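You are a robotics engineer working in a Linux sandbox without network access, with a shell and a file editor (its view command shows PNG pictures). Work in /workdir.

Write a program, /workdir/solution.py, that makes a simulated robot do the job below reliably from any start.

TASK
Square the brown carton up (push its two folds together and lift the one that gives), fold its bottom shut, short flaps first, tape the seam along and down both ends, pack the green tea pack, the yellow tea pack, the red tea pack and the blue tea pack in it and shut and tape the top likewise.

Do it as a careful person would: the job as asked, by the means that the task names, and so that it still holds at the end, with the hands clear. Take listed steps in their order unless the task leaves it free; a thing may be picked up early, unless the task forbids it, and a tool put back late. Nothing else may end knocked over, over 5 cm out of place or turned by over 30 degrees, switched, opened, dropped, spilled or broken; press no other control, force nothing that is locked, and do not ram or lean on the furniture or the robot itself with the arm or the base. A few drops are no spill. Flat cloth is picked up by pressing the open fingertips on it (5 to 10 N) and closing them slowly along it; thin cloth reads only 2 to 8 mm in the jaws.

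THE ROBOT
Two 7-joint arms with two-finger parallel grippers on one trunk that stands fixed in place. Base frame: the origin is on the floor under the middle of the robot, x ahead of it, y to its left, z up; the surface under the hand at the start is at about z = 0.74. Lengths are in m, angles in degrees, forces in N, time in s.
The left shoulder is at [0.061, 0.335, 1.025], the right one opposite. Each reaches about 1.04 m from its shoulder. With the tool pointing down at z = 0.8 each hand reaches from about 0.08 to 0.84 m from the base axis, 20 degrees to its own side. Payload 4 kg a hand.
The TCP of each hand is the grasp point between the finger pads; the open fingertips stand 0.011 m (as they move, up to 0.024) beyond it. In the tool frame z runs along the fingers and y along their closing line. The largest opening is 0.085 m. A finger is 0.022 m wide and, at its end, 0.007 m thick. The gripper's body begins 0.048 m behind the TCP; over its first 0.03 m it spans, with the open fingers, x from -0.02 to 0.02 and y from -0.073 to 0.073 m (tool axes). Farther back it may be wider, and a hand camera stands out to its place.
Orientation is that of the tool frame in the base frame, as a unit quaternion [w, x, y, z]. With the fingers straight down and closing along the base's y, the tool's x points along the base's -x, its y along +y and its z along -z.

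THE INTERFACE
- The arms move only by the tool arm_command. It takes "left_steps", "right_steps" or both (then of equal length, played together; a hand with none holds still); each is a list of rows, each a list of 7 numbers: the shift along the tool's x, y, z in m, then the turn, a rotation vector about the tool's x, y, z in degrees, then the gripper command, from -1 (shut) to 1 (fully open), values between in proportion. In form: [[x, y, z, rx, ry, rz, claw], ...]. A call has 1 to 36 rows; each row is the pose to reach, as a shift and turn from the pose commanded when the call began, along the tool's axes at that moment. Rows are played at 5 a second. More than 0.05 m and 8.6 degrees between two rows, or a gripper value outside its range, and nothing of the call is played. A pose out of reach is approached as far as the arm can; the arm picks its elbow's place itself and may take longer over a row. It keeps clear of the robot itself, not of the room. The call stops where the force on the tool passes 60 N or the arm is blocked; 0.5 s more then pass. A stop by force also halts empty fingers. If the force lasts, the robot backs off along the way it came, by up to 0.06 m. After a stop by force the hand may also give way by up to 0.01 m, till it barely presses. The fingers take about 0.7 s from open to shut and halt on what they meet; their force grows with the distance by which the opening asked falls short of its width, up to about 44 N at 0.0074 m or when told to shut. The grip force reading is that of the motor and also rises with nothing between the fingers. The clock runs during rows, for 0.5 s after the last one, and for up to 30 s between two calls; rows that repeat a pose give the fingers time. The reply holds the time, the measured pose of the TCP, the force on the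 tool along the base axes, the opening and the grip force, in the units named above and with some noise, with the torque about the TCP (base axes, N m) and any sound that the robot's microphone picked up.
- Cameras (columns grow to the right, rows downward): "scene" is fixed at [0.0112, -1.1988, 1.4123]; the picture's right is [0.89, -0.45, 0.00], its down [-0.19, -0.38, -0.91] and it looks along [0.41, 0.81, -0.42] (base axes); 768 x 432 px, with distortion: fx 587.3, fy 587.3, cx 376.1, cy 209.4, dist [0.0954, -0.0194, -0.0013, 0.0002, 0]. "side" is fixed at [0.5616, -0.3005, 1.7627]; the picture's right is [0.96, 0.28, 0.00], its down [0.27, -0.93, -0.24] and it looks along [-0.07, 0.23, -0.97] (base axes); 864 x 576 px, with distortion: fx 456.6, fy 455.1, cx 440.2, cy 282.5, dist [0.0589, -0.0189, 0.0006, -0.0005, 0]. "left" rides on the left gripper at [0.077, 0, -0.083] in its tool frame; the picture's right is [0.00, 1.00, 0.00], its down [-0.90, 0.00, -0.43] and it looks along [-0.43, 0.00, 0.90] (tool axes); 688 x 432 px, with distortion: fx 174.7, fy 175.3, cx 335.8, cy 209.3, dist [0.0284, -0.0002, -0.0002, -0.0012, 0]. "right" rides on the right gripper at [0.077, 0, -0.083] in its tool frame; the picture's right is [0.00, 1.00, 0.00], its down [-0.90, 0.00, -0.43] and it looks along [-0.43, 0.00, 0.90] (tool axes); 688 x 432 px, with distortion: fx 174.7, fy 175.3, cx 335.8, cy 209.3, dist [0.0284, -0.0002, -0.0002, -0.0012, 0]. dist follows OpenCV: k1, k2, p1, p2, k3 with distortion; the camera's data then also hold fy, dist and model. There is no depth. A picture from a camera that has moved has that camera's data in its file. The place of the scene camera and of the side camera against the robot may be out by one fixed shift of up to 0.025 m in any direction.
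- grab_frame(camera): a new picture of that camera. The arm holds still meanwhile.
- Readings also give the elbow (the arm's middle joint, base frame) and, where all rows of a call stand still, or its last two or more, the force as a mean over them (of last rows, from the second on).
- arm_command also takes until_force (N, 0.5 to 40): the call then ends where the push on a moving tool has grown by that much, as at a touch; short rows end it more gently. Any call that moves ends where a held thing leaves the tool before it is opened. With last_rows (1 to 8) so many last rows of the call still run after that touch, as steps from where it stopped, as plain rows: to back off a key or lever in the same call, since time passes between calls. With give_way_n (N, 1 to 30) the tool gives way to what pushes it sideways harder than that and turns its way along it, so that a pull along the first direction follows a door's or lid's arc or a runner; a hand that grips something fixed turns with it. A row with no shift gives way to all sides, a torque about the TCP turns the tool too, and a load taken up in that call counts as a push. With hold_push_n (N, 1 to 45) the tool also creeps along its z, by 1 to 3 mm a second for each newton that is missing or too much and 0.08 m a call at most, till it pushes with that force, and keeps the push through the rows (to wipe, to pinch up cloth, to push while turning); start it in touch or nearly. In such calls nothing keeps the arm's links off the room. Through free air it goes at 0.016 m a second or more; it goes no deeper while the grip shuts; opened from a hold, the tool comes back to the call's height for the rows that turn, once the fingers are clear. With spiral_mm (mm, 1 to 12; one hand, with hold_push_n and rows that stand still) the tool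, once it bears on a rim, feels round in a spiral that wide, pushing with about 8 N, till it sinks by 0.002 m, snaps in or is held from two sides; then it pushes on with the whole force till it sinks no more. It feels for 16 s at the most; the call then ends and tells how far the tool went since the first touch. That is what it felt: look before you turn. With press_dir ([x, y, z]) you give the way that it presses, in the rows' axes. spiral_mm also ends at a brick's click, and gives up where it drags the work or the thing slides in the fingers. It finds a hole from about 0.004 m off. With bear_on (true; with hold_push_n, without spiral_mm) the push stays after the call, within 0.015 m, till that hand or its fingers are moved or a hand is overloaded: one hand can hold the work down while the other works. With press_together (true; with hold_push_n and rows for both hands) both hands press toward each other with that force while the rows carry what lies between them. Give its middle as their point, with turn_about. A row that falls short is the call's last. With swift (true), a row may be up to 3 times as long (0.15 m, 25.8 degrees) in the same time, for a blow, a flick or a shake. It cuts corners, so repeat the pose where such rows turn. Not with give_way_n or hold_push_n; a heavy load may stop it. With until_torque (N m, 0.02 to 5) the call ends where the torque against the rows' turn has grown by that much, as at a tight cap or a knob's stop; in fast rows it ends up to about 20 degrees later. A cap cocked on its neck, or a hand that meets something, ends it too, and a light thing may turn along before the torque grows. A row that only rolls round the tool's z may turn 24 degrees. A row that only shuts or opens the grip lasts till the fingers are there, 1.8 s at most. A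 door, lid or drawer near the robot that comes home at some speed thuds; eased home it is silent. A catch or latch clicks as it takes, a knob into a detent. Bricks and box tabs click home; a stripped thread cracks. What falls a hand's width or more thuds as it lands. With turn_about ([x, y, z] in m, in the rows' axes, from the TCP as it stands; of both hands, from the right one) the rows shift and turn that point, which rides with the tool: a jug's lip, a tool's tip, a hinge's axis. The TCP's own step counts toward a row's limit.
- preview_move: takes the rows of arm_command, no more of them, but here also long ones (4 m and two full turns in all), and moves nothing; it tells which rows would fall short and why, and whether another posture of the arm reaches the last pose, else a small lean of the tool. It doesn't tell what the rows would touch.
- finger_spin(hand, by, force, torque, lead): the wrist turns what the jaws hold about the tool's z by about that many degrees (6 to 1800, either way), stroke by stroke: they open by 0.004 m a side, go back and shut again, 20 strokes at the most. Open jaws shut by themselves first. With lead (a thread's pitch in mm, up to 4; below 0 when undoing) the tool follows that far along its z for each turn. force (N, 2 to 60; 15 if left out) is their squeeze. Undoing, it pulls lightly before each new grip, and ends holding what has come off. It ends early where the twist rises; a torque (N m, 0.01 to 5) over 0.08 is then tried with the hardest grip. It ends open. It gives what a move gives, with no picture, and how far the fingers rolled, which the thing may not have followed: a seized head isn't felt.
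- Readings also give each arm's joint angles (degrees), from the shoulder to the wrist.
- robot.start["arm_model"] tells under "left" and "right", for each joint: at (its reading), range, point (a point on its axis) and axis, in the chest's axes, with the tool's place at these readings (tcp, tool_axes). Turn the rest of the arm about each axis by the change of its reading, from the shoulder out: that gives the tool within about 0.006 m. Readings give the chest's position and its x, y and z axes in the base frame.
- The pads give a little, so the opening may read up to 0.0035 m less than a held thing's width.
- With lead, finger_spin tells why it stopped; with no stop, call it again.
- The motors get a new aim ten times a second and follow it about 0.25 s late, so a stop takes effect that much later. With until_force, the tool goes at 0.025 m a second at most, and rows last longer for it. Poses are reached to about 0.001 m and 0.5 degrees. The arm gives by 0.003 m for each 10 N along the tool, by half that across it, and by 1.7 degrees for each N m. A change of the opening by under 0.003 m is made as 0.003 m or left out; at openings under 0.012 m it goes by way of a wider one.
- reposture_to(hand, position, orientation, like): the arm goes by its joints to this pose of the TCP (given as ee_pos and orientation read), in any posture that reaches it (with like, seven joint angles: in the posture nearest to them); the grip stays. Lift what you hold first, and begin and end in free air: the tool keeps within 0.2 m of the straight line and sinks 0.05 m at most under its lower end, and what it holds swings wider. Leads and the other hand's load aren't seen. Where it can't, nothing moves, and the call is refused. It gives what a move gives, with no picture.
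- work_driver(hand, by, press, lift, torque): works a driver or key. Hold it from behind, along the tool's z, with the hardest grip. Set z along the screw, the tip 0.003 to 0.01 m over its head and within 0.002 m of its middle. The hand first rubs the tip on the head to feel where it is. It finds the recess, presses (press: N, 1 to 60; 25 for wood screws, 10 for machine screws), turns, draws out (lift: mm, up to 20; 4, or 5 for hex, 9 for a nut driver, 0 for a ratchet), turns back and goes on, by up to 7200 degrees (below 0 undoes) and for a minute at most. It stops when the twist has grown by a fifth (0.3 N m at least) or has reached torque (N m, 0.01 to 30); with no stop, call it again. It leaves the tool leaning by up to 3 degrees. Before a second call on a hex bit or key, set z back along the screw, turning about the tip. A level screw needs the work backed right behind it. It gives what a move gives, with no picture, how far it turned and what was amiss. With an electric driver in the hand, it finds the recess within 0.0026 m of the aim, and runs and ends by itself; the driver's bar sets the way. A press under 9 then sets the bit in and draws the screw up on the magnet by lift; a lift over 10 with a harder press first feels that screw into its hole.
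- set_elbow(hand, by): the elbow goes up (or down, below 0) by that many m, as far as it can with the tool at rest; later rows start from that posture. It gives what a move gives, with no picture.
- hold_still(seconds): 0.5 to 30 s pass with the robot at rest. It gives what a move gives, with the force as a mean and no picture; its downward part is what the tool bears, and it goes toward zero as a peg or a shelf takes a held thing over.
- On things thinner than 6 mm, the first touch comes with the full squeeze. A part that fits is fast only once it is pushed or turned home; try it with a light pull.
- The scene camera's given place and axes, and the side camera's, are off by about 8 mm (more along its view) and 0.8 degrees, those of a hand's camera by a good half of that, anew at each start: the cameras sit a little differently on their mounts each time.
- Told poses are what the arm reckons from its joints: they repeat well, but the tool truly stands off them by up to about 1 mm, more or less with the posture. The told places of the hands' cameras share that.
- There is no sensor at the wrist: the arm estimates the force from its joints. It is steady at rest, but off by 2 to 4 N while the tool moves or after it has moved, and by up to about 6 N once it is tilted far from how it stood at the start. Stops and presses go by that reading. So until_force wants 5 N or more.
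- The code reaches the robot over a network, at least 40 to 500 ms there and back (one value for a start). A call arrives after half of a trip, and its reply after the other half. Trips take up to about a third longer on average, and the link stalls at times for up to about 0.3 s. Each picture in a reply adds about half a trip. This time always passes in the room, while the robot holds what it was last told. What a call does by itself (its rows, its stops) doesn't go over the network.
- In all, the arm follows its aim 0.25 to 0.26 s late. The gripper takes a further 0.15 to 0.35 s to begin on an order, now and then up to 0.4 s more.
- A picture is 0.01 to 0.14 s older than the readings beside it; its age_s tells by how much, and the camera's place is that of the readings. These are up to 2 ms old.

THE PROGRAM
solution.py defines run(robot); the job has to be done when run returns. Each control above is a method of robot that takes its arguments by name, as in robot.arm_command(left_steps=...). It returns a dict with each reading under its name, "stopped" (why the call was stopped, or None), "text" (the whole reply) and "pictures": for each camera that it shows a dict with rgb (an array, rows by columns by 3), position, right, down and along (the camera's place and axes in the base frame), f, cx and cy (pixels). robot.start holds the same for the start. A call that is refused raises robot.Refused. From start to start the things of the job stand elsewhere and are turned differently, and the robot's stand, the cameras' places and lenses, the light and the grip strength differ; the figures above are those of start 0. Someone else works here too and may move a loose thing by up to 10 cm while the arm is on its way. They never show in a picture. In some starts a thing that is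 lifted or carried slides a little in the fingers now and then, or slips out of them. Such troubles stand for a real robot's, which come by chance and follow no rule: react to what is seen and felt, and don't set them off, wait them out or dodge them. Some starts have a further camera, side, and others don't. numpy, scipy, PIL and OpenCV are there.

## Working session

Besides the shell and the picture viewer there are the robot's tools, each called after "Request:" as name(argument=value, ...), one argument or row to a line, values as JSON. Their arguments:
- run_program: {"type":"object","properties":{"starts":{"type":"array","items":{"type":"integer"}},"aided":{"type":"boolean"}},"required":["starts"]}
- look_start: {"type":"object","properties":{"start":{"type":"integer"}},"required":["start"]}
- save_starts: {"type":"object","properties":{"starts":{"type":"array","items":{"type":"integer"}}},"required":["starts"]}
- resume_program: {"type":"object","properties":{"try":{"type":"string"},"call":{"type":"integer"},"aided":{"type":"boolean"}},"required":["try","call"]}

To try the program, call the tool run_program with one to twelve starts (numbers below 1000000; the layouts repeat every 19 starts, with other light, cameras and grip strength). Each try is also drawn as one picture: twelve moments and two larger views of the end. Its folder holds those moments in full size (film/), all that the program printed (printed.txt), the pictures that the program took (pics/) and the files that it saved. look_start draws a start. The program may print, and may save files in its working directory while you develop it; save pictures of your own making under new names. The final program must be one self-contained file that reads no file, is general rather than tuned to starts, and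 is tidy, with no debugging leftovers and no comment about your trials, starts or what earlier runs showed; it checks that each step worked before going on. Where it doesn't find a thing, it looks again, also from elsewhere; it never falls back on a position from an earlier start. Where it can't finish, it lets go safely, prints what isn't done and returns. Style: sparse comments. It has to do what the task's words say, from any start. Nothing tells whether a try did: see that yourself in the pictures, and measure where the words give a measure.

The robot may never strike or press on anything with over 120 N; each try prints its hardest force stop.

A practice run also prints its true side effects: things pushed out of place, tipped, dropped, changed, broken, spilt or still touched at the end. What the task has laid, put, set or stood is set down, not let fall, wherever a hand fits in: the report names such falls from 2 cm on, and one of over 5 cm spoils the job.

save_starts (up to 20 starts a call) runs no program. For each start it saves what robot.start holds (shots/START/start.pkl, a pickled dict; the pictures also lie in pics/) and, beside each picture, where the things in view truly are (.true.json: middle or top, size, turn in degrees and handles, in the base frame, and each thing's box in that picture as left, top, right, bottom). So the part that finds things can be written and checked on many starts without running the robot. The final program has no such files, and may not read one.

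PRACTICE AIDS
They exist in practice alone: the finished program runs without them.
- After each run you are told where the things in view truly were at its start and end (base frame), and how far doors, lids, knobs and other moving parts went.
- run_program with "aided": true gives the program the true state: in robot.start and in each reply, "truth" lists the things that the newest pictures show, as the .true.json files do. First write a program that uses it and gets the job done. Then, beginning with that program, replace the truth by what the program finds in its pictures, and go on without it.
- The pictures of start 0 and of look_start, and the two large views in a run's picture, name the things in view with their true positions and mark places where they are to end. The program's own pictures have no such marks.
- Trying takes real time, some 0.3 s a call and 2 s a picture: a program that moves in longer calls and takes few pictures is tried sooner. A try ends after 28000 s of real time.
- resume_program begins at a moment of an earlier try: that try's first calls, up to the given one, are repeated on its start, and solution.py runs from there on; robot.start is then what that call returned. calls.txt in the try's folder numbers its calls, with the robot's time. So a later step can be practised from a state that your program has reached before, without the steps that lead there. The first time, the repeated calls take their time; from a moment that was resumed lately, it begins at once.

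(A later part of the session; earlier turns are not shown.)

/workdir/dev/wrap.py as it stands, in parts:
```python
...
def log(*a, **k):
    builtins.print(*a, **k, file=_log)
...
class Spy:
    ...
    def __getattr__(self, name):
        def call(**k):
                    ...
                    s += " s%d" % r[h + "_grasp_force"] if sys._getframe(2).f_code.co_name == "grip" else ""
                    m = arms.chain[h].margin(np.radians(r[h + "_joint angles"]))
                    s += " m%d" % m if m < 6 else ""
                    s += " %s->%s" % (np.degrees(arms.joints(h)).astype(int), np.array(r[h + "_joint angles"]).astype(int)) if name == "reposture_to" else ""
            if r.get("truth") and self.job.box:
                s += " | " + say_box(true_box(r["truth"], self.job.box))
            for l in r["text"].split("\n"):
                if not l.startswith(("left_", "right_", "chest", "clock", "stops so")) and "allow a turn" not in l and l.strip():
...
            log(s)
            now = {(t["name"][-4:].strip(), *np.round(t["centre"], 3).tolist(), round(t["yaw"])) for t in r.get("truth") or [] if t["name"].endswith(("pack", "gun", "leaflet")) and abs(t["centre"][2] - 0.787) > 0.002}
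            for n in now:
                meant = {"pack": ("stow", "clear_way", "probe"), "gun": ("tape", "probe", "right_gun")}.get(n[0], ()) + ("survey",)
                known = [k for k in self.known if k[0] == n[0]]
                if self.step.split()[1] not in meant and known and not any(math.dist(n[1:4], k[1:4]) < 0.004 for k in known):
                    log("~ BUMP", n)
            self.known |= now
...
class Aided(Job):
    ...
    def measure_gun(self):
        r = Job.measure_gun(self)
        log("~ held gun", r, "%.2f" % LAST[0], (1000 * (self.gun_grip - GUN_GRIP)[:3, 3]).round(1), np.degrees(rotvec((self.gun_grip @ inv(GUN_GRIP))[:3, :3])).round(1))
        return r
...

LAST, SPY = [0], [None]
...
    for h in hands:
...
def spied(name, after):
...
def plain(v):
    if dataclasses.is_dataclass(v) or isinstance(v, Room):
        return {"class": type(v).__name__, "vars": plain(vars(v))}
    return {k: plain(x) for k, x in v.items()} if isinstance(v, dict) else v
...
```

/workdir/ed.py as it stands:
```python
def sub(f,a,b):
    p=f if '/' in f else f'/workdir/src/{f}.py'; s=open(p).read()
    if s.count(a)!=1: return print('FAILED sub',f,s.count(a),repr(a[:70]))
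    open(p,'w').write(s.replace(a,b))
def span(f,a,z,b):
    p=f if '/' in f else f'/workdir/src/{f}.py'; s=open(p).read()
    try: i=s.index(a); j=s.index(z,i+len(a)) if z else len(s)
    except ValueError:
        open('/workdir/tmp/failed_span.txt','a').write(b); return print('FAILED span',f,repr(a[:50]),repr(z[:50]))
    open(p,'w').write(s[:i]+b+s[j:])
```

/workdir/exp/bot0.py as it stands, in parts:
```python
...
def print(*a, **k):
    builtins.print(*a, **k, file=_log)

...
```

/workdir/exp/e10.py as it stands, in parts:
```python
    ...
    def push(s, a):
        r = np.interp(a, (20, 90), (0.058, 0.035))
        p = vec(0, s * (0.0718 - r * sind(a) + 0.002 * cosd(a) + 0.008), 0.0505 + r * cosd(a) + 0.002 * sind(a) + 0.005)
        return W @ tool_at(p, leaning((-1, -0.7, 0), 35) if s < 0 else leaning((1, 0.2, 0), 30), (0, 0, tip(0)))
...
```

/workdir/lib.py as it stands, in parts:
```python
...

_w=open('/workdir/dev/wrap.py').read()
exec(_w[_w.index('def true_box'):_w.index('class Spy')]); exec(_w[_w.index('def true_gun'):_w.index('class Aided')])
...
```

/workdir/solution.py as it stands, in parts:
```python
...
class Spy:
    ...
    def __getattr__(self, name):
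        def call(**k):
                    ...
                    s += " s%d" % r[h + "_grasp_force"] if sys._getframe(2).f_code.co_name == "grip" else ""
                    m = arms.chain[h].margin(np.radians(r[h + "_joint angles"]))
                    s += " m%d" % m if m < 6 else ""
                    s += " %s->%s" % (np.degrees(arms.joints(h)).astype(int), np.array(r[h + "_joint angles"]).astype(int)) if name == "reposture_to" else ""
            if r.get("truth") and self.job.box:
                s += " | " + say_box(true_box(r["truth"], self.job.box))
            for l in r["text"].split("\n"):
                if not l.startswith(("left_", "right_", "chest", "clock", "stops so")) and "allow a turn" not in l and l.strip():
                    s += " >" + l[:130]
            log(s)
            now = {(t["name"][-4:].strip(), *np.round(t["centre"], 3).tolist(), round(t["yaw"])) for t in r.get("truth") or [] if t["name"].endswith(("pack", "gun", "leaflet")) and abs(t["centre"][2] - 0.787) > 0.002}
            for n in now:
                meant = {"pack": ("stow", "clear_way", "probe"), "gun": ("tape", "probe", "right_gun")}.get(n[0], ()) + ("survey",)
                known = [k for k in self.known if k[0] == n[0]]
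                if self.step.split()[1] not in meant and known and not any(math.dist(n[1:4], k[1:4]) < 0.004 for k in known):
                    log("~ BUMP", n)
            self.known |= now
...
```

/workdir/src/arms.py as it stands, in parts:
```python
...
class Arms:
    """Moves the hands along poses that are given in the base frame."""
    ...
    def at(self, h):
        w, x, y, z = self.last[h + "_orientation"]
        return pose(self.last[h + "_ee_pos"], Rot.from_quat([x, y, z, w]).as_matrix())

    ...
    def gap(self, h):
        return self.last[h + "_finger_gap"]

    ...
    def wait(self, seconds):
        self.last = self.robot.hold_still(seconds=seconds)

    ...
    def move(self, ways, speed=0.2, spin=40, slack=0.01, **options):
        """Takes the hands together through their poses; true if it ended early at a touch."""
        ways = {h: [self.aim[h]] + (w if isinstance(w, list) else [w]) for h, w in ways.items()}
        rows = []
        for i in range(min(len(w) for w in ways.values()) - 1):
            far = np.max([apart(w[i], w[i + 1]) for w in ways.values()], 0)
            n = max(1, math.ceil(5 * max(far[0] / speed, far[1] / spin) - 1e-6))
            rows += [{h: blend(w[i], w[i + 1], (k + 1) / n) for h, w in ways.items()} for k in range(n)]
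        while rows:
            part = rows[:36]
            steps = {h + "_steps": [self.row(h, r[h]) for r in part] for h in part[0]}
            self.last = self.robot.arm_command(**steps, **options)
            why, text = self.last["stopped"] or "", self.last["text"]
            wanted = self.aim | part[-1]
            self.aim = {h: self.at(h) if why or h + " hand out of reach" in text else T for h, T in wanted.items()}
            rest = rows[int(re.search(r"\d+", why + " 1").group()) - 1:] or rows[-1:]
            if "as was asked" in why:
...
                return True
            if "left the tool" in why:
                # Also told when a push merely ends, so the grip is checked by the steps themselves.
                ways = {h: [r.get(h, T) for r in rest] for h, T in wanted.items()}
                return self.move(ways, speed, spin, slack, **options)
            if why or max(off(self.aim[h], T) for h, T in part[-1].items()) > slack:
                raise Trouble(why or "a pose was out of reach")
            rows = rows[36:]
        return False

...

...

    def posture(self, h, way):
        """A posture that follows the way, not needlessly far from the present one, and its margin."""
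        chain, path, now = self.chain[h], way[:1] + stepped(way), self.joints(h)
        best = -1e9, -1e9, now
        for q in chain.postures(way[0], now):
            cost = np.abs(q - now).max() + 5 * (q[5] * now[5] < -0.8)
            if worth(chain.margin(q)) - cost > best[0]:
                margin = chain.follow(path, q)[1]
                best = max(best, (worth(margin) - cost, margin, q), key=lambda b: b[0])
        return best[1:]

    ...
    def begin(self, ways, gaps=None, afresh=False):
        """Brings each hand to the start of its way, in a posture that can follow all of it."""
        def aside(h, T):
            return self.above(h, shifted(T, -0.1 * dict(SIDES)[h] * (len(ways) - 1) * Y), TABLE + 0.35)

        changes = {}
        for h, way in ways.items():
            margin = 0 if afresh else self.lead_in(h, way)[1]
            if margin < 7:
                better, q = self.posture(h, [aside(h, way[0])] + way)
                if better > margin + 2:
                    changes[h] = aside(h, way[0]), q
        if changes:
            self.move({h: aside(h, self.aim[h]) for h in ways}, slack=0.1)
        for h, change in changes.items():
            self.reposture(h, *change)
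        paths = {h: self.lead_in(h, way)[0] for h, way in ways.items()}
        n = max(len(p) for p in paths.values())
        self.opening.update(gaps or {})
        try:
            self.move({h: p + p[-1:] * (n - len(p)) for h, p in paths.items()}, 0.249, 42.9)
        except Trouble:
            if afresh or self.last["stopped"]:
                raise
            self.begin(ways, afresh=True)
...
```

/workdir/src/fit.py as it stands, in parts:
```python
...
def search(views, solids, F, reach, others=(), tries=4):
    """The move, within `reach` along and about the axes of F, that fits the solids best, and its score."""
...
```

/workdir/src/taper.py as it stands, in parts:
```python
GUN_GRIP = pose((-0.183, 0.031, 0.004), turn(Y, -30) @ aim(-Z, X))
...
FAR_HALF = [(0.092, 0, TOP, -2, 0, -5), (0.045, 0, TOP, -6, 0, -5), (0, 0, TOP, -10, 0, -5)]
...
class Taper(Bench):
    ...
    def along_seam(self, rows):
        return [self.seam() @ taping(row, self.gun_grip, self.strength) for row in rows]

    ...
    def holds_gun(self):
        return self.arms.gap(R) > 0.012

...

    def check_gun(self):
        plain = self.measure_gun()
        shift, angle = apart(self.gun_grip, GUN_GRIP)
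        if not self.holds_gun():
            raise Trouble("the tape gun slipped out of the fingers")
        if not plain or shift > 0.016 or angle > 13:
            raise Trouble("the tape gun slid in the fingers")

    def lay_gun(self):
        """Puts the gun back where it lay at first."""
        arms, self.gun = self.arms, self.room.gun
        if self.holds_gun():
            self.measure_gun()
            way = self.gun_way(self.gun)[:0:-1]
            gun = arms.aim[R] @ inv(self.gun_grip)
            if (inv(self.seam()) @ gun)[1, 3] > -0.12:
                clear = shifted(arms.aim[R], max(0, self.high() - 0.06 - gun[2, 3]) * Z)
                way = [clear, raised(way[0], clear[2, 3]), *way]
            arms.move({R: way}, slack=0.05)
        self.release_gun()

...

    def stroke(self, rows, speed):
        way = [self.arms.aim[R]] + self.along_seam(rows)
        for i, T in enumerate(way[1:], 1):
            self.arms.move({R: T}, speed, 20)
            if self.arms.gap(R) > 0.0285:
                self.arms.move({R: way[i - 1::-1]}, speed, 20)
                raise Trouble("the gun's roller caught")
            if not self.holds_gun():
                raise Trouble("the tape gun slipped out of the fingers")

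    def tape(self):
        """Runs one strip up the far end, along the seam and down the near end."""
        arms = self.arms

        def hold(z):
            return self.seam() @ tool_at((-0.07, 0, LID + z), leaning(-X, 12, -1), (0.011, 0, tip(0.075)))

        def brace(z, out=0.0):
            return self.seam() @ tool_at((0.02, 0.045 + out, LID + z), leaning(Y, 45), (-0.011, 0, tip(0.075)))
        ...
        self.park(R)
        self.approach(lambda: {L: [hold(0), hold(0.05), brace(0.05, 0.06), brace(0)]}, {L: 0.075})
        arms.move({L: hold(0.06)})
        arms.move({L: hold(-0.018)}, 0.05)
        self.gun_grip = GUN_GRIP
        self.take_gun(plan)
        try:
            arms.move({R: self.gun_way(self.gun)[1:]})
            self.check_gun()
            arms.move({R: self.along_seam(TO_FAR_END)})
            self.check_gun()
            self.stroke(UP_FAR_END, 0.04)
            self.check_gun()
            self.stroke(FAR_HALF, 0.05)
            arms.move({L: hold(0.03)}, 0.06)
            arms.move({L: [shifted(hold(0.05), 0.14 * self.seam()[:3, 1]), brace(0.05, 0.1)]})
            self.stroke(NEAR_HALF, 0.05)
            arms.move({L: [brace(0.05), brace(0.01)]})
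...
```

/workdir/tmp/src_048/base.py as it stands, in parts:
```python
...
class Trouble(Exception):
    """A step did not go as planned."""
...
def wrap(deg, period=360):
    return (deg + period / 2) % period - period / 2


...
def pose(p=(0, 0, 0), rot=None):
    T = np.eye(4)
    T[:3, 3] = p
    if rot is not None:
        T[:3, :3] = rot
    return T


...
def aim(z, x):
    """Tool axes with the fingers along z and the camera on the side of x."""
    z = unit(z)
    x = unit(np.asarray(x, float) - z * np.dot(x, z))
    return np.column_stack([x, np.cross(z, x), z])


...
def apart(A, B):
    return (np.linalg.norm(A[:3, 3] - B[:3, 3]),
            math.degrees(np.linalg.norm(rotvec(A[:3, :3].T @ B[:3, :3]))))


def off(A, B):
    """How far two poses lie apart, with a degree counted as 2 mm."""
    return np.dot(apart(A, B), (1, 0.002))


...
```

```bash
cd /workdir; cat > /tmp/e.py <<'E'
from ed import *
sub('arms','''            if "as was asked" in why:
                return True
            if "left the tool" in why:
                # Also told when a push merely ends, so the grip is checked by the steps themselves.
                rest = rows[int(re.search(r"\\d+", why).group()) - 1:] or rows[-1:]
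''','''            rest = rows[int(re.search(r"\\d+", why + " 1").group()) - 1:] or rows[-1:]
            if "as was asked" in why:
                self.aim |= {h: pose(self.aim[h][:3, 3], T[:3, :3]) for h, T in rest[0].items()}
                return True
            if "left the tool" in why:
                # Also told when a push merely ends, so the grip is checked by the steps themselves.
''')
sub('arms','''    def posture(self, h, way):''','''    def realign(self, hands):
        """After a stop under load the aim is known only roughly; a free hand at rest shows it."""
        if any(off(self.aim[h], self.at(h)) > 0.003 for h in hands):
            self.wait(0.5)
            self.aim |= {h: self.at(h) for h in hands if np.linalg.norm(self.last[h + "_wrist_force"]) < 9}

    def posture(self, h, way):''')
sub('arms','''            self.begin(ways, afresh=True)
''','''            self.begin(ways, afresh=True)
        self.realign(ways)
''')
sub('dev/wrap.py','s += " >" + l[:130]','s += " >" + l[:260]')
sub('dev/wrap.py','LAST, SPY = [0], [None]','''LAST, SPY = [0], [None]
def _realign(self, hands, plain=Arms.realign):
    before, first = dict(self.aim), {h: self.at(h) for h in hands}
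    plain(self, hands)
    for h in hands:
        if before[h] is not self.aim[h]:
            log("~ MOVED aim", h, "%.1fmm %.1f then %.1fmm %.1f" % (*np.multiply(apart(before[h], first[h]), (1000, 1)), *np.multiply(apart(before[h], self.aim[h]), (1000, 1))))
Arms.realign = _realign''')
E
PYTHONPATH=. python3 /tmp/e.py; grep -n "passed\|6[0-9] N" runs/059_start37/log.txt | head -3 | cut -c1-200; grep -n "passed\|blocked" runs/058_start37/log.txt | head -3 | cut -c1-250; ./lg 59_start37 361 380 100 | sed 's/|.*>/>/; s/|.*//'| grep -v "^~" | head -8
```

```text
362 park:2 L:F-2,-2,0 g84.8 
363 take_gun:6 R:F0,0,-1 g60.4 
364 descend:3 R:F0,0,0 g60.4 
367 descend:3 R:F0,0,0 g60.4 
368 descend:4 R:e-6,-10,13 F0,0,2 g60.4 >stop2r touch
!! right_gun the hand has no room
369 let_go:4 L:F-1,-1,2 g84.8 s0 R:F-1,0,2 g80.0 s0 
370 let_go:5 L:F-1,-1,2 g84.8 R:F2,-1,-2 g80.4 
```

```bash
cd /workdir; grep -H "^!! tape" runs/0[345]*/log.txt | cut -c6-100 | sed 's/.log.txt//' | uniq -c; ./lg 46_start9 372 392 130 | sed 's/; *the commanded.*//' | cut -c1-140; grep -hE "tape:(25|27|30|34) R" runs/04[678]*/log.txt runs/053*/log.txt | grep -oE " g[0-9.]+" | tr -d ' g' | sort -n | tail -8 | tr '\n' ' '
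```

```text
      1 044_start16:!! tape the tape did not stick all along
      2 044_start16:!! tape stopped in row 2 (left hand): the arm was blocked (hand on the othe
      1 044_start16:!! tape a pose was out of reach
      5 046_start14:!! tape the tape did not stick all along
      1 046_start9:!! tape the flaps did not stay shut
      2 046_start9:!! tape the tape did not stick all along
      1 053_start37:!! tape the tape gun slid in the fingers
      1 053_start45:!! tape the tape gun slipped out of the fingers
      2 055_start37:!! tape the tape gun slipped out of the fingers
      1 056_start37:!! tape the tape did not stick all along
      1 056_start37:!! tape the tape gun is not where it was
      1 057_start37:!! tape the tape gun slipped out of the fingers
      2 058_start37:!! tape the tape gun slipped out of the fingers
      1 059_start37:!! tape the gun's roller caught
372 tape:35 R:F-1,1,-5 g22.0 | 0.504 -0.200 y-160.9 >heard: snap
373 tape:41 L:e1,0,-54 F0,0,-1 g65.6 >stop3l left-tool
374 tape:41 L:F0,2,0 g75.2 R:F0,1,-5 g22.0 
~ held gun True 0.43 [-10.    1.   29.8] [ 0.  -6.7 -0. ]
377 lay_gun:7 R:F-1,2,-5 g22.0 
378 lay_gun:8 R:F-1,2,-3 g22.0 
~ held gun True 0.34 [-10.    2.2  40.4] [  0.1 -13.9   1.2]
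381 lay_gun:13 R:F0,2,-5 g22.0 
382 lay_gun:14 R:F2,1,-3 g22.0 
383 lay_gun:15 R:F1,1,-2 g60.5 
384 lay_gun:16 R:e-2,0,1 F0,2,-1 g60.5 
385 tape:43 R:F0,2,-3 g60.5 
386 inspect:2 L:F0,1,0 g85.1 R:F1,0,-1 g85.1 
390 inspect:5 L:F0,1,-2 g85.1 R:F1,1,-2 g85.1 
~ box 0.27 0.503 -0.200 y-161.2 w90.0 f[90 90 27 84]  
!! tape the flaps did not stay shut
391 let_go:4 L:F-1,1,-2 g85.1 R:F1,0,-2 g85.1 
392 let_go:5 L:F0,1,-2 g85.1 R:F1,1,-2 g85.1 
27.2 27.4 27.6 27.6 27.6 27.6 28.1 28.1 
```

```bash
cd /workdir; cat > tmp/t.py <<'E'
import glob,re,collections
g=collections.defaultdict(list)
for f in glob.glob('/workdir/runs/04[78]*/log.txt')+glob.glob('/workdir/runs/053*/log.txt'):
    i=0
    for l in open(f):
        if l.startswith('=='): i=0
        m=re.search(r'tape:(25|27|30|34) R:\S* ?\S* g([\d.]+)',l)
        if m: g[i].append(float(m[2])); i+=1
for i,v in g.items(): v.sort(); print(i,v[len(v)//2],v[-3:],end=' | ')
E
python3 tmp/t.py; cat > /tmp/e.py <<'E'
from ed import *
span('taper','    def check_gun(self):','    def lay_gun','''    def check_gun(self, begun=False):
        """A strip that is begun is laid to its end, however the gun sits."""
        plain = self.measure_gun()
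        shift, angle = apart(self.gun_grip, GUN_GRIP)
        if not self.holds_gun():
            raise Trouble("the tape gun slipped out of the fingers")
        if not begun and (not plain or shift > 0.016 or angle > 13):
            raise Trouble("the tape gun slid in the fingers")

''')
span('taper','    def stroke(self, rows, speed):','    def tape(self):','''    def stroke(self, rows, speed):
        """Rolls through the rows. Where the roller catches and prises the fingers apart, it goes on without a push."""
        arms = self.arms
        for row in rows:
            before = arms.aim[R]
            arms.move({R: self.along_seam([row])}, speed, 20)
            if arms.gap(R) > 0.03:
                arms.move({R: before}, speed, 20)
                self.check_gun(begun=True)
                arms.move({R: self.along_seam([(*row[:4], 0, 0)])}, speed, 20)
            if not self.holds_gun():
                raise Trouble("the tape gun slipped out of the fingers")

''')
sub('taper','''            self.check_gun()
            self.stroke(FAR_HALF''','''            self.check_gun(begun=True)
            self.stroke(FAR_HALF''')
sub('taper','''            self.check_gun()
            self.stroke(TO_NEAR''','''            self.check_gun(begun=True)
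            self.stroke(TO_NEAR''')
E
PYTHONPATH=. python3 /tmp/e.py; ./mk; df -h /workdir | tail -1
```

```text
0 24.0 [24.8, 24.8, 25.2] | 1 24.3 [25.2, 25.6, 25.6] | 2 22.0 [22.1, 22.1, 22.1] | 3 22.0 [22.1, 22.1, 22.1] | 4 22.0 [22.1, 22.1, 22.1] | 5 22.0 [22.1, 22.1, 22.1] | 6 22.0 [22.1, 22.1, 22.1] | 7 22.0 [22.4, 22.4, 22.4] | 8 22.0 [22.1, 22.1, 22.1] | 9 23.2 [24.4, 24.5, 24.5] | 10 23.2 [24.5, 24.5, 24.5] | 11 22.0 [22.1, 22.1, 22.1] | 12 22.0 [22.1, 22.1, 22.1] | 13 22.0 [22.1, 22.1, 22.1] | 14 24.5 [26.7, 26.9, 27.2] | 15 25.2 [27.6, 28.1, 28.1] | /dev/vda        252G  4.9G   77G   7% /
```

Request:
run_program(
  starts=[43,29,54,30,36,41,46],
  aided=true,
)

```text
start 43: the simulator could not run this start; take another

start 29: the simulator could not run this start; take another

start 54: the simulator could not run this start; take another

start 30: the simulator could not run this start; take another

start 36: the simulator could not run this start; take another

start 41: the simulator could not run this start; take another

start 46: the simulator could not run this start; take another
```

```bash
cd /workdir; ./sm 60
```

```text
(no output)
```

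```bash
cd /workdir; python3 -c "import solution; print('ok', solution.DEV)"; free -m; uptime; ls runs | tail -4; ls -la runs/060* 2>/dev/null | head
```

```text
ok {}
               total        used        free      shared  buff/cache   available
Mem:            3984         350        3553          13         313        3634
Swap:              0           0           0
 17:29:18 up 12:09,  0 users,  load average: 0.06, 0.03, 0.00
056_start37
057_start37
058_start37
059_start37
```

Request:
run_program(
  starts=[62,48,73,49,55,60],
  aided=true,
)

```text
start 62: the program ran to its end; ended at 87 s after 42 calls; force stops 0; side effects: none; picture: runs/061_start62/film.png
truly, at the start (base frame, m): brown carton middle [0.502, -0.097, 0.742], turned -72.0 degrees; tea pack middle [0.699, 0.226, 0.78], turned 80.0 degrees; brown carton inside top [0.459, -0.111, 0.814], turned -72.0 degrees; tea pack middle [0.715, 0.12, 0.78], turned -53.0 degrees; tea pack middle [0.537, 0.082, 0.78], turned -58.0 degrees; tea pack middle [0.628, 0.119, 0.78], turned -90.0 degrees; brown carton left bottom flap middle [0.414, -0.094, 0.748], turned to 0.0 degrees (shut 90.0, open 0.0); brown carton front bottom flap middle [0.42, -0.124, 0.742], turned to -0.0 degrees (shut 90.0, open 0.0); brown carton left wall middle [0.492, -0.068, 0.748], turned to 2.0 degrees (shut 90.0, open 0.0); brown carton back bottom flap middle [0.464, -0.257, 0.751], turned to 0.0 degrees (shut 90.0, open 0.0); brown carton back wall middle [0.546, -0.229, 0.751], turned to 178.0 degrees (shut 90.0, open 0.0); brown carton right bottom flap middle [0.477, -0.284, 0.744], turned to -0.0 degrees (shut 90.0, open 0.0); brown carton left top flap middle [0.571, -0.042, 0.748],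 turned to 0.0 degrees (shut 90.0, open 0.0); brown carton front top flap middle [0.584, -0.069, 0.742], turned to -0.0 degrees (shut 90.0, open 0.0); brown carton right wall middle [0.555, -0.258, 0.744], turned to 2.0 degrees (shut 90.0, open 0.0); brown carton back top flap middle [0.628, -0.202, 0.751], turned to 0.0 degrees (shut 90.0, open 0.0)
truly, at the end (base frame, m): brown carton middle [0.502, -0.097, 0.742], turned -72.0 degrees; tea pack middle [0.699, 0.226, 0.78], turned 80.0 degrees; brown carton inside top [0.459, -0.111, 0.814], turned -72.0 degrees; tea pack middle [0.715, 0.12, 0.78], turned -53.0 degrees; tea pack middle [0.42, 0.123, 0.78], turned -180.0 degrees; tea pack middle [0.628, 0.119, 0.78], turned -90.0 degrees; brown carton left wall middle [0.492, -0.068, 0.748], turned to 2.0 degrees (shut 90.0, open 0.0); brown carton left bottom flap middle [0.414, -0.094, 0.748], turned to 0.0 degrees (shut 90.0, open 0.0); brown carton left top flap middle [0.571, -0.042, 0.748], turned to 0.0 degrees (shut 90.0, open 0.0); brown carton front bottom flap middle [0.42, -0.124, 0.742], turned to -0.0 degrees (shut 90.0, open 0.0); brown carton front top flap middle [0.584, -0.069, 0.742], turned to -0.0 degrees (shut 90.0, open 0.0); brown carton back bottom flap middle [0.464, -0.257, 0.751], turned to 0.0 degrees (shut 90.0, open 0.0); brown carton right bottom flap middle [0.477, -0.284, 0.744], turned to -0.0 degrees (shut 90.0, open 0.0); red tape gun middle [0.596, -0.399, 0.769], turned -1.0 degrees; brown carton back wall middle [0.546, -0.229, 0.751], turned to 178.0 degrees (shut 90.0, open 0.0); brown carton right wall middle [0.555, -0.258, 0.744], turned to 2.0 degrees (shut 90.0, open 0.0)
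truly, parts that move: brown carton left bottom flap turns from 90 (shut) to 0 (open) degrees: 0 at the start, 0 to 0 on the way, 0 at the end; brown carton front bottom flap turns from 90 (shut) to 0 (open) degrees: -0 at the start, -0 to -0 on the way, -0 at the end; brown carton left wall turns from 90 (shut) to 0 (open) degrees: 2 at the start, 2 to 2 on the way, 2 at the end; brown carton back bottom flap turns from 90 (shut) to 0 (open) degrees: 0 at the start, 0 to 0 on the way, 0 at the end; brown carton back wall turns from 90 (shut) to 0 (open) degrees: 178 at the start, 178 to 178 on the way, 178 at the end; brown carton right bottom flap turns from 90 (shut) to 0 (open) degrees: -0 at the start, -0 to -0 on the way, -0 at the end; brown carton left top flap turns from 90 (shut) to 0 (open) degrees: 0 at the start, 0 to 0 on the way, 0 at the end; brown carton front top flap turns from 90 (shut) to 0 (open) degrees: -0 at the start, -0 to -0 on the way, -0 at the end

start 48: the program ran to its end; ended at 564 s after 266 calls; force stops 0; side effects: none; picture: runs/061_start48/film.png
truly, at the start (base frame, m): brown carton middle [0.399, -0.103, 0.742], turned -87.0 degrees; tea pack middle [0.385, 0.061, 0.78], turned 150.0 degrees; brown carton inside top [0.354, -0.105, 0.814], turned -87.0 degrees; tea pack middle [0.325, 0.159, 0.78], turned 108.0 degrees; tea pack middle [0.577, 0.078, 0.78], turned -155.0 degrees; tea pack middle [0.488, 0.126, 0.78], turned -97.0 degrees; brown carton left wall middle [0.397, -0.073, 0.748], turned to 2.0 degrees (shut 90.0, open 0.0); brown carton left top flap middle [0.479, -0.069, 0.748], turned to 0.0 degrees (shut 90.0, open 0.0); brown carton front top flap middle [0.485, -0.099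, 0.742], turned to -0.0 degrees (shut 90.0, open 0.0); brown carton back wall middle [0.405, -0.243, 0.751], turned to 178.0 degrees (shut 90.0, open 0.0); brown carton back top flap middle [0.491, -0.239, 0.751], turned to 0.0 degrees (shut 90.0, open 0.0); brown carton left bottom flap middle [0.315, -0.077, 0.748], turned to 0.0 degrees (shut 90.0, open 0.0); brown carton front bottom flap middle [0.312, -0.107, 0.742], turned to -0.0 degrees (shut 90.0, open 0.0); brown carton back bottom flap middle [0.319, -0.247, 0.751], turned to 0.0 degrees (shut 90.0, open 0.0); brown carton right bottom flap middle [0.324, -0.277, 0.744], turned to -0.0 degrees (shut 90.0, open 0.0); carton leaflet middle [0.79, -0.174, 0.873], turned -78.0 degrees
truly, at the end (base frame, m): brown carton middle [0.502, -0.249, 0.792], turned -98.0 degrees; tea pack middle [0.468, -0.196, 0.787], turned 82.0 degrees; brown carton inside top [0.431, -0.239, 0.748], turned -98.0 degrees; tea pack middle [0.325, 0.159, 0.78], turned 108.0 degrees; tea pack middle [0.577, 0.078, 0.78], turned -155.0 degrees; tea pack middle [0.488, 0.126, 0.78], turned -97.0 degrees; brown carton front top flap middle [0.502, -0.249, 0.879], turned to -0.0 degrees (shut 90.0, open 0.0); brown carton left top flap middle [0.444, -0.137, 0.875], turned to -1.5 degrees (shut 90.0, open 0.0); brown carton back top flap middle [0.36, -0.23, 0.879], turned to 1.3 degrees (shut 90.0, open 0.0); brown carton right top flap middle [0.417, -0.34, 0.875], turned to -0.0 degrees (shut 90.0, open 0.0); brown carton left wall middle [0.444, -0.138, 0.792], turned to 89.9 degrees (shut 90.0, open 0.0); brown carton back wall middle [0.359, -0.229, 0.792], turned to 90.1 degrees (shut 90.0, open 0.0); brown carton right wall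 middle [0.417, -0.34, 0.792], turned to 89.9 degrees (shut 90.0, open 0.0); brown carton left bottom flap middle [0.439, -0.174, 0.746], turned to 89.9 degrees (shut 90.0, open 0.0); brown carton front bottom flap middle [0.466, -0.244, 0.742], turned to 90.2 degrees (shut 90.0, open 0.0); brown carton back bottom flap middle [0.395, -0.234, 0.742], turned to 90.2 degrees (shut 90.0, open 0.0)
truly, parts that move: brown carton left wall turns from 90 (shut) to 0 (open) degrees: 2 at the start, 2 to 135 on the way, 89.9 at the end; brown carton left top flap turns from 90 (shut) to 0 (open) degrees: 0 at the start, -3.1 to 1.1 on the way, -1.5 at the end; brown carton front top flap turns from 90 (shut) to 0 (open) degrees: -0 at the start, -1.6 to 1.6 on the way, -0 at the end; brown carton back wall turns from 90 (shut) to 0 (open) degrees: 178 at the start, 45 to 178 on the way, 90.1 at the end; brown carton back top flap turns from 90 (shut) to 0 (open) degrees: 0 at the start, -0.1 to 3.8 on the way, 1.3 at the end; brown carton left bottom flap turns from 90 (shut) to 0 (open) degrees: 0 at the start, 0 to 90 on the way, 89.9 at the end; brown carton front bottom flap turns from 90 (shut) to 0 (open) degrees: -0 at the start, -0.4 to 90.4 on the way, 90.2 at the end; brown carton back bottom flap turns from 90 (shut) to 0 (open) degrees: 0 at the start, 0 to 90.3 on the way, 90.2 at the end
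tape: the tape gun slid in the fingers
tape: things are not as the last step should have left them

start 73: the program ran to its end; ended at 415 s after 208 calls; force stops 0; side effects: none; picture: runs/061_start73/film.png
truly, at the start (base frame, m): brown carton middle [0.39, -0.14, 0.742], turned -86.0 degrees; tea pack middle [0.247, 0.161, 0.78], turned -179.0 degrees; brown carton inside top [0.346, -0.143, 0.813], turned -86.0 degrees; tea pack middle [0.561, 0.134, 0.78], turned -102.0 degrees; tea pack middle [0.245, 0.012, 0.78], turned -16.0 degrees; tea pack middle [0.381, 0.081, 0.78], turned 77.0 degrees; brown carton front top flap middle [0.477, -0.133, 0.742], turned to 0.0 degrees (shut 90.0, open 0.0); brown carton left top flap middle [0.47, -0.103, 0.748], turned to 0.0 degrees (shut 90.0, open 0.0); brown carton back top flap middle [0.487, -0.272, 0.751], turned to 0.0 degrees (shut 90.0, open 0.0); carton leaflet middle [0.734, -0.183, 0.873], turned -86.0 degrees; brown carton left wall middle [0.388, -0.11, 0.748], turned to 2.0 degrees (shut 90.0, open 0.0); brown carton back wall middle [0.401, -0.279, 0.751], turned to 178.0 degrees (shut 90.0, open 0.0); brown carton left bottom flap middle [0.306, -0.116, 0.748], turned to 0.0 degrees (shut 90.0, open 0.0); brown carton front bottom flap middle [0.304, -0.146, 0.742], turned to 0.0 degrees (shut 90.0, open 0.0); brown carton back bottom flap middle [0.315, -0.286, 0.751], turned to 0.0 degrees (shut 90.0, open 0.0); red tape gun middle [0.453, -0.509, 0.769], turned 9.0 degrees
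truly, at the end (base frame, m): brown carton middle [0.501, -0.252, 0.792], turned -98.0 degrees; tea pack middle [0.472, -0.197, 0.787], turned -98.0 degrees; brown carton inside top [0.43, -0.242, 0.748], turned -98.0 degrees; tea pack middle [0.561, 0.134, 0.78], turned -102.0 degrees; tea pack middle [0.245, 0.012, 0.78], turned -16.0 degrees; tea pack middle [0.381, 0.081, 0.78], turned 77.0 degrees; brown carton front top flap middle [0.5, -0.252, 0.879], turned to 0.7 degrees (shut 90.0, open 0.0); brown carton left top flap middle [0.444, -0.14, 0.875], turned to -1.4 degrees (shut 90.0, open 0.0); brown carton back top flap middle [0.359, -0.232, 0.879], turned to 1.3 degrees (shut 90.0, open 0.0); brown carton right top flap middle [0.416, -0.343, 0.875], turned to -0.0 degrees (shut 90.0, open 0.0); brown carton left wall middle [0.443, -0.141, 0.792], turned to 89.9 degrees (shut 90.0, open 0.0); brown carton back wall middle [0.358, -0.232, 0.792], turned to 90.1 degrees (shut 90.0, open 0.0); brown carton right wall middle [0.415, -0.343, 0.792], turned to 89.9 degrees (shut 90.0, open 0.0); brown carton left bottom flap middle [0.439, -0.177, 0.746], turned to 89.9 degrees (shut 90.0, open 0.0); brown carton front bottom flap middle [0.465, -0.247, 0.742], turned to 90.2 degrees (shut 90.0, open 0.0); brown carton back bottom flap middle [0.394, -0.237, 0.742], turned to 90.2 degrees (shut 90.0, open 0.0)
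truly, parts that move: brown carton front top flap turns from 90 (shut) to 0 (open) degrees: 0 at the start, -1 to 1.6 on the way, 0.7 at the end; brown carton left top flap turns from 90 (shut) to 0 (open) degrees: 0 at the start, -4.9 to 0 on the way, -1.4 at the end; brown carton back top flap turns from 90 (shut) to 0 (open) degrees: 0 at the start, -0.8 to 3.6 on the way, 1.3 at the end; brown carton left wall turns from 90 (shut) to 0 (open) degrees: 2 at the start, 2 to 135 on the way, 89.9 at the end; brown carton back wall turns from 90 (shut) to 0 (open) degrees: 178 at the start, 45 to 178 on the way, 90.1 at the end; brown carton left bottom flap turns from 90 (shut) to 0 (open) degrees: 0 at the start, 0 to 90.1 on the way, 89.9 at the end; brown carton front bottom flap turns from 90 (shut) to 0 (open) degrees: 0 at the start, -0.1 to 90.3 on the way, 90.2 at the end; brown carton back bottom flap turns from 90 (shut) to 0 (open) degrees: 0 at the start, 0 to 90.3 on the way, 90.2 at the end

start 49: the program ran to its end; ended at 467 s after 207 calls; force stops 0; side effects: none; picture: runs/061_start49/film.png
truly, at the start (base frame, m): brown carton middle [0.481, -0.152, 0.742], turned -85.0 degrees; tea pack middle [0.387, 0.043, 0.78], turned -85.0 degrees; brown carton inside top [0.437, -0.156, 0.813], turned -85.0 degrees; tea pack middle [0.508, 0.137, 0.78], turned -33.0 degrees; tea pack middle [0.502, 0.026, 0.78], turned 35.0 degrees; tea pack middle [0.377, 0.142, 0.78], turned 168.0 degrees; brown carton back bottom flap middle [0.407, -0.299, 0.751], turned to 0.0 degrees (shut 90.0, open 0.0); brown carton left bottom flap middle [0.396, -0.129, 0.748], turned to 0.0 degrees (shut 90.0, open 0.0); brown carton front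 bottom flap middle [0.395, -0.16, 0.742], turned to 0.0 degrees (shut 90.0, open 0.0); brown carton back wall middle [0.493, -0.292, 0.751], turned to 178.0 degrees (shut 90.0, open 0.0); brown carton left wall middle [0.479, -0.122, 0.748], turned to 2.0 degrees (shut 90.0, open 0.0); brown carton right bottom flap middle [0.413, -0.329, 0.744], turned to -0.0 degrees (shut 90.0, open 0.0); brown carton right wall middle [0.496, -0.322, 0.744], turned to 2.0 degrees (shut 90.0, open 0.0); brown carton left top flap middle [0.561, -0.115, 0.748], turned to 0.0 degrees (shut 90.0, open 0.0); brown carton back top flap middle [0.579, -0.284, 0.751], turned to 0.0 degrees (shut 90.0, open 0.0); brown carton front top flap middle [0.567, -0.145, 0.742], turned to 0.0 degrees (shut 90.0, open 0.0)
truly, at the end (base frame, m): brown carton middle [0.501, -0.241, 0.792], turned -98.0 degrees; tea pack middle [0.468, -0.187, 0.787], turned -98.0 degrees; brown carton inside top [0.43, -0.231, 0.748], turned -98.0 degrees; tea pack middle [0.508, 0.137, 0.78], turned -33.0 degrees; tea pack middle [0.502, 0.026, 0.78], turned 35.0 degrees; tea pack middle [0.377, 0.142, 0.78], turned 168.0 degrees; brown carton front top flap middle [0.501, -0.241, 0.879], turned to 0.8 degrees (shut 90.0, open 0.0); brown carton left top flap middle [0.444, -0.13, 0.875], turned to -0.7 degrees (shut 90.0, open 0.0); brown carton back top flap middle [0.36, -0.221, 0.879], turned to 1.3 degrees (shut 90.0, open 0.0); brown carton right top flap middle [0.416, -0.332, 0.875], turned to -0.0 degrees (shut 90.0, open 0.0); brown carton left wall middle [0.444, -0.13, 0.792], turned to 89.9 degrees (shut 90.0, open 0.0); brown carton back wall middle [0.359, -0.221, 0.792], turned to 90.1 degrees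 (shut 90.0, open 0.0); brown carton right wall middle [0.416, -0.332, 0.792], turned to 89.9 degrees (shut 90.0, open 0.0); brown carton left bottom flap middle [0.439, -0.166, 0.746], turned to 89.9 degrees (shut 90.0, open 0.0); brown carton front bottom flap middle [0.466, -0.236, 0.742], turned to 90.2 degrees (shut 90.0, open 0.0); brown carton back bottom flap middle [0.394, -0.226, 0.742], turned to 90.2 degrees (shut 90.0, open 0.0)
truly, parts that move: brown carton back bottom flap turns from 90 (shut) to 0 (open) degrees: 0 at the start, 0 to 90.3 on the way, 90.2 at the end; brown carton left bottom flap turns from 90 (shut) to 0 (open) degrees: 0 at the start, 0 to 90 on the way, 89.9 at the end; brown carton front bottom flap turns from 90 (shut) to 0 (open) degrees: 0 at the start, -0.1 to 90.3 on the way, 90.2 at the end; brown carton back wall turns from 90 (shut) to 0 (open) degrees: 178 at the start, 45 to 178 on the way, 90.1 at the end; brown carton left wall turns from 90 (shut) to 0 (open) degrees: 2 at the start, 2 to 135 on the way, 89.9 at the end; brown carton right bottom flap turns from 90 (shut) to 0 (open) degrees: -0 at the start, -0 to 90 on the way, 89.9 at the end; brown carton right wall turns from 90 (shut) to 0 (open) degrees: 2 at the start, 2 to 135 on the way, 89.9 at the end; brown carton left top flap turns from 90 (shut) to 0 (open) degrees: 0 at the start, -0.7 to 0 on the way, -0.7 at the end

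start 55: the program ran to its end; ended at 684 s after 305 calls; force stops 0; side effects: none; picture: runs/061_start55/film.png
truly, at the start (base frame, m): brown carton middle [0.442, -0.197, 0.742], turned -64.0 degrees; tea pack middle [0.376, -0.011, 0.78], turned 76.0 degrees; brown carton inside top [0.402, -0.216, 0.814], turned -64.0 degrees; tea pack middle [0.639, -0.01, 0.78], turned 132.0 degrees; tea pack middle [0.506, 0.038, 0.78], turned -43.0 degrees; tea pack middle [0.634, 0.097, 0.78], turned 107.0 degrees; brown carton back wall middle [0.503, -0.323, 0.751], turned to 178.0 degrees (shut 90.0, open 0.0); brown carton back bottom flap middle [0.425, -0.36, 0.751], turned to 0.0 degrees (shut 90.0, open 0.0); brown carton back top flap middle [0.581, -0.286, 0.751], turned to 0.0 degrees (shut 90.0, open 0.0); brown carton right wall middle [0.516, -0.35, 0.744], turned to 2.0 degrees (shut 90.0, open 0.0); brown carton left wall middle [0.429, -0.17, 0.748], turned to 2.0 degrees (shut 90.0, open 0.0); brown carton front bottom flap middle [0.364, -0.234, 0.742], turned to -0.0 degrees (shut 90.0, open 0.0); brown carton right bottom flap middle [0.442, -0.386, 0.744], turned to -0.0 degrees (shut 90.0, open 0.0); brown carton left bottom flap middle [0.355, -0.205, 0.748], turned to 0.0 degrees (shut 90.0, open 0.0); brown carton right top flap middle [0.59, -0.314, 0.744], turned to -0.0 degrees (shut 90.0, open 0.0); brown carton front top flap middle [0.52, -0.159, 0.742], turned to -0.0 degrees (shut 90.0, open 0.0)
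truly, at the end (base frame, m): brown carton middle [0.507, -0.316, 0.792], turned -98.0 degrees; tea pack middle [0.475, -0.263, 0.787], turned 81.0 degrees; brown carton inside top [0.436, -0.307, 0.748], turned -98.0 degrees; tea pack middle [0.639, -0.01, 0.78], turned 132.0 degrees; tea pack middle [0.506, 0.038, 0.78], turned -43.0 degrees; tea pack middle [0.634, 0.097, 0.78], turned 107.0 degrees; brown carton front top flap middle [0.506, -0.316, 0.879], turned to 0.2 degrees (shut 90.0, open 0.0); brown carton left top flap middle [0.449, -0.205, 0.875], turned to -1.4 degrees (shut 90.0, open 0.0); brown carton back top flap middle [0.365, -0.298, 0.879], turned to 1.3 degrees (shut 90.0, open 0.0); brown carton right top flap middle [0.422, -0.408, 0.875], turned to -0.0 degrees (shut 90.0, open 0.0); brown carton left wall middle [0.449, -0.206, 0.792], turned to 89.8 degrees (shut 90.0, open 0.0); brown carton back wall middle [0.364, -0.297, 0.792], turned to 90.2 degrees (shut 90.0, open 0.0); brown carton right wall middle [0.422, -0.408, 0.792], turned to 89.8 degrees (shut 90.0, open 0.0); brown carton left bottom flap middle [0.444, -0.241, 0.746], turned to 89.9 degrees (shut 90.0, open 0.0); brown carton front bottom flap middle [0.471, -0.311, 0.742], turned to 90.2 degrees (shut 90.0, open 0.0); brown carton back bottom flap middle [0.4, -0.302, 0.742], turned to 90.2 degrees (shut 90.0, open 0.0)
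truly, parts that move: brown carton back wall turns from 90 (shut) to 0 (open) degrees: 178 at the start, 45 to 178 on the way, 90.2 at the end; brown carton back bottom flap turns from 90 (shut) to 0 (open) degrees: 0 at the start, 0 to 90.3 on the way, 90.2 at the end; brown carton back top flap turns from 90 (shut) to 0 (open) degrees: 0 at the start, -0.9 to 3.8 on the way, 1.3 at the end; brown carton right wall turns from 90 (shut) to 0 (open) degrees: 2 at the start, 2 to 135 on the way, 89.8 at the end; brown carton left wall turns from 90 (shut) to 0 (open) degrees: 2 at the start, 2 to 135 on the way, 89.8 at the end; brown carton front bottom flap turns from 90 (shut) to 0 (open) degrees: -0 at the start, -0.3 to 90.3 on the way, 90.2 at the end; brown carton right bottom flap turns from 90 (shut) to 0 (open) degrees: -0 at the start, -0 to 90.3 on the way, 89.9 at the end; brown carton left bottom flap turns from 90 (shut) to 0 (open) degrees: 0 at the start, 0 to 90 on the way, 89.9 at the end
tape: the tape gun slipped out of the fingers

start 60: the program ran to its end; ended at 414 s after 209 calls; force stops 0; side effects: none; picture: runs/061_start60/film.png
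truly, at the start (base frame, m): brown carton middle [0.536, -0.111, 0.742], turned -84.0 degrees; tea pack middle [0.38, 0.045, 0.78], turned -107.0 degrees; brown carton inside top [0.492, -0.116, 0.814], turned -84.0 degrees; tea pack middle [0.52, 0.156, 0.78], turned -60.0 degrees; tea pack middle [0.515, 0.067, 0.78], turned -6.0 degrees; tea pack middle [0.685, 0.135, 0.78], turned -105.0 degrees; brown carton left bottom flap middle [0.451, -0.089, 0.748], turned to 0.0 degrees (shut 90.0, open 0.0); brown carton front bottom flap middle [0.45, -0.12, 0.742], turned to -0.0 degrees (shut 90.0, open 0.0); brown carton back bottom flap middle [0.464, -0.259, 0.751], turned to 0.0 degrees (shut 90.0, open 0.0); brown carton left wall middle [0.533, -0.081, 0.748], turned to 2.0 degrees (shut 90.0, open 0.0); brown carton back wall middle [0.55, -0.25, 0.751], turned to 178.0 degrees (shut 90.0, open 0.0); brown carton right bottom flap middle [0.471, -0.288, 0.744], turned to -0.0 degrees (shut 90.0, open 0.0); brown carton right wall middle [0.553, -0.281, 0.744], turned to 2.0 degrees (shut 90.0, open 0.0); brown carton left top flap middle [0.615, -0.073, 0.748], turned to 0.0 degrees (shut 90.0, open 0.0); brown carton front top flap middle [0.622, -0.103, 0.742], turned to -0.0 degrees (shut 90.0, open 0.0); brown carton back top flap middle [0.636, -0.242, 0.751], turned to 0.0 degrees (shut 90.0, open 0.0)
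truly, at the end (base frame, m): brown carton middle [0.502, -0.219, 0.792], turned -98.0 degrees; tea pack middle [0.47, -0.163, 0.787], turned -98.0 degrees; brown carton inside top [0.431, -0.209, 0.748], turned -98.0 degrees; tea pack middle [0.52, 0.156, 0.78], turned -60.0 degrees; tea pack middle [0.515, 0.067, 0.78], turned -6.0 degrees; tea pack middle [0.685, 0.135, 0.78], turned -105.0 degrees; brown carton front top flap middle [0.502, -0.219, 0.879], turned to 0.2 degrees (shut 90.0, open 0.0); brown carton left top flap middle [0.445, -0.107, 0.875], turned to -1.4 degrees (shut 90.0, open 0.0); brown carton back top flap middle [0.361, -0.199, 0.879], turned to 1.3 degrees (shut 90.0, open 0.0); brown carton right top flap middle [0.417, -0.31, 0.875], turned to -0.0 degrees (shut 90.0, open 0.0); brown carton left wall middle [0.445, -0.108, 0.792], turned to 90.0 degrees (shut 90.0, open 0.0); brown carton back wall middle [0.36, -0.199, 0.792], turned to 90.0 degrees (shut 90.0, open 0.0); brown carton right wall middle [0.417, -0.31, 0.792], turned to 90.0 degrees (shut 90.0, open 0.0); brown carton left bottom flap middle [0.44, -0.143, 0.746], turned to 89.9 degrees (shut 90.0, open 0.0); brown carton front bottom flap middle [0.467, -0.214, 0.742], turned to 90.2 degrees (shut 90.0, open 0.0); brown carton back bottom flap middle [0.395, -0.204, 0.742], turned to 90.2 degrees (shut 90.0, open 0.0)
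truly, parts that move: brown carton left bottom flap turns from 90 (shut) to 0 (open) degrees: 0 at the start, 0 to 90 on the way, 89.9 at the end; brown carton front bottom flap turns from 90 (shut) to 0 (open) degrees: -0 at the start, -0.1 to 90.3 on the way, 90.2 at the end; brown carton back bottom flap turns from 90 (shut) to 0 (open) degrees: 0 at the start, 0 to 90.3 on the way, 90.2 at the end; brown carton left wall turns from 90 (shut) to 0 (open) degrees: 2 at the start, 2 to 135 on the way, 90 at the end; brown carton back wall turns from 90 (shut) to 0 (open) degrees: 178 at the start, 45 to 178 on the way, 90 at the end; brown carton right bottom flap turns from 90 (shut) to 0 (open) degrees: -0 at the start, -0 to 90 on the way, 89.9 at the end; brown carton right wall turns from 90 (shut) to 0 (open) degrees: 2 at the start, 2 to 135 on the way, 90 at the end; brown carton left top flap turns from 90 (shut) to 0 (open) degrees: 0 at the start, -4.3 to 0 on the way, -1.4 at the end
```

```bash
cd /workdir; ./sm 61 | grep -vE '^  File|^    |^CRASH|^$' | cut -c1-200; tail -8 runs/061_start62/log.txt; grep -ho "stopped in row.*as was asked.*" runs/061_start60/log.txt | head -1
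```

```text
runs/061_start48 surv lay_ open squa roll fold leng tape tape leng tape cros roll roll stow | repost 8 cpu 68
   min score box 0.28 pack 0.41 gun 0.45 heldgun 0.23 heldpack 0.65 stowed 0.37 sweep 0.35 ################
   19 ~ room 0.27 end 0.24 foot 0.70 packs 0.021 gun [ 0.516 -0.545] 17 g 0.38,0.06 y 0.32,0.16 r 0.58,0.08 b 0.49,0.13
   114 114 [257] tape:23 R:F0,1,2 g23.1 >heard: thud
   122 ~ held gun True 0.23 [-99.3   0.5 -15.8] [ -0.  -25.1  -0.4]
   128 !! tape the tape gun slid in the fingers
   133 !! tape things are not as the last step should have left them
_pickle.PicklingError: Can't pickle <class '<run_path>.View'>: import of module '<run_path>' failed
runs/061_start49 surv lay_ open squa roll fold leng tape cros roll roll stow | repost 6 cpu 57
   min score box 0.30 pack 0.44 gun 0.45 heldgun 0.40 heldpack 0.56 stowed 0.32 sweep 0.28 ################
   17 ~ room 0.27 end 0.24 foot 0.70 packs -0.013 gun [ 0.466 -0.543] 23 g 0.39,0.04 y 0.51,0.14 r 0.50,0.03 b 0.38,0.14
_pickle.PicklingError: Can't pickle <class '<run_path>.View'>: import of module '<run_path>' failed
runs/061_start55 surv lay_ open squa roll fold leng tape seek righ seek righ seek tape cros roll roll stow | repost 6 cpu 92
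   min score box 0.29 pack 0.52 gun 0.36 heldgun 0.35 heldpack 0.58 stowed 0.39 sweep 0.34 ################
   17 ~ room 0.32 end 0.19 foot 0.76 packs -0.051 gun [ 0.528 -0.596] 0 g 0.38,-0.01 y 0.64,-0.01 r 0.51,0.04 b 0.64,0.10
   113 !! tape the tape gun slipped out of the fingers
   119 ~ BUMP ('gun', 0.664, -0.186, 0.789, -112)
   128 ~ FOUND gun [ 0.675 -0.165  0.789] [ 0.37 -0.93  0.  ] -112
   134 ~ gun 0.36 err 22.7mm 92.1
   141 ~ held gun True 0.35 [-36.7   1.7  -4.2] [90.7 -3.1 -4.2]
   157 ~ FOUND gun [ 0.511 -0.612  0.769] [0. 0. 1.] -30
   186 ~ FOUND gun [ 0.529 -0.595  0.769] [0. 0. 1.] 0
_pickle.PicklingError: Can't pickle <class '<run_path>.View'>: import of module '<run_path>' failed
runs/061_start60 surv lay_ open squa roll fold leng tape cros roll roll stow | repost 6 cpu 53
   min score box 0.25 pack 0.45 gun 0.44 heldgun 0.45 heldpack 0.59 stowed 0.34 sweep 0.28 ################
   19 ~ room 0.32 end 0.24 foot 0.76 packs 0.005 gun [ 0.512 -0.457] 9 g 0.38,0.04 y 0.52,0.16 r 0.51,0.07 b 0.69,0.14
   40 ~ MOVED gun [ 0.5117 -0.4569] [ 0.5089 -0.4764]
   63 ~ BUMP ('gun', 0.53, -0.463, 0.769, 11)
_pickle.PicklingError: Can't pickle <class '<run_path>.View'>: import of module '<run_path>' failed
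runs/061_start62 surv clea | repost 2 cpu 23
   min score box 0.00 pack 0.33 gun 0.00 heldgun 0.00 heldpack 0.66 stowed 0.00 sweep 0.23
   19 ~ room 0.37 end 0.29 foot 0.82 packs 0.042 gun [ 0.574 -0.408] -1 g 0.70,0.23 y 0.72,0.12 r 0.54,0.08 b 0.63,0.12
_pickle.PicklingError: Can't pickle <class '<run_path>.View'>: import of module '<run_path>' failed
runs/061_start73 surv lay_ open squa roll fold leng tape cros roll roll stow | repost 5 cpu 50
   min score box 0.27 pack 0.51 gun 0.48 heldgun 0.47 heldpack 0.65 stowed 0.41 sweep 0.35 ################
   17 ~ room 0.22 end 0.24 foot 0.64 packs -0.027 gun [ 0.432 -0.521] 9 g 0.25,0.16 y 0.56,0.13 r 0.24,0.01 b 0.38,0.08
   187 ~ BUMP ('gun', 0.451, -0.514, 0.769, 10)
_pickle.PicklingError: Can't pickle <class '<run_path>.View'>: import of module '<run_path>' failed
  File "solution.py", line 1954, in work
    self.attempt(step)
    ~~~~~~~~~~~~^^^^^^
  File "solution.py", line 2096, in attempt
    pickle.dump(freeze(self), open("state%03d.pkl" % spy.calls, "wb"))
    ~~~~~~~~~~~^^^^^^^^^^^^^^^^^^^^^^^^^^^^^^^^^^^^^^^^^^^^^^^^^^^^^^^
_pickle.PicklingError: Can't pickle <class '<run_path>.View'>: import of module '<run_path>' failed

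stopped in row 1 (right hand): the force on the tool changed by as much as was asked; the commanded pose now lies on the row's line, as far along as the tool got
```

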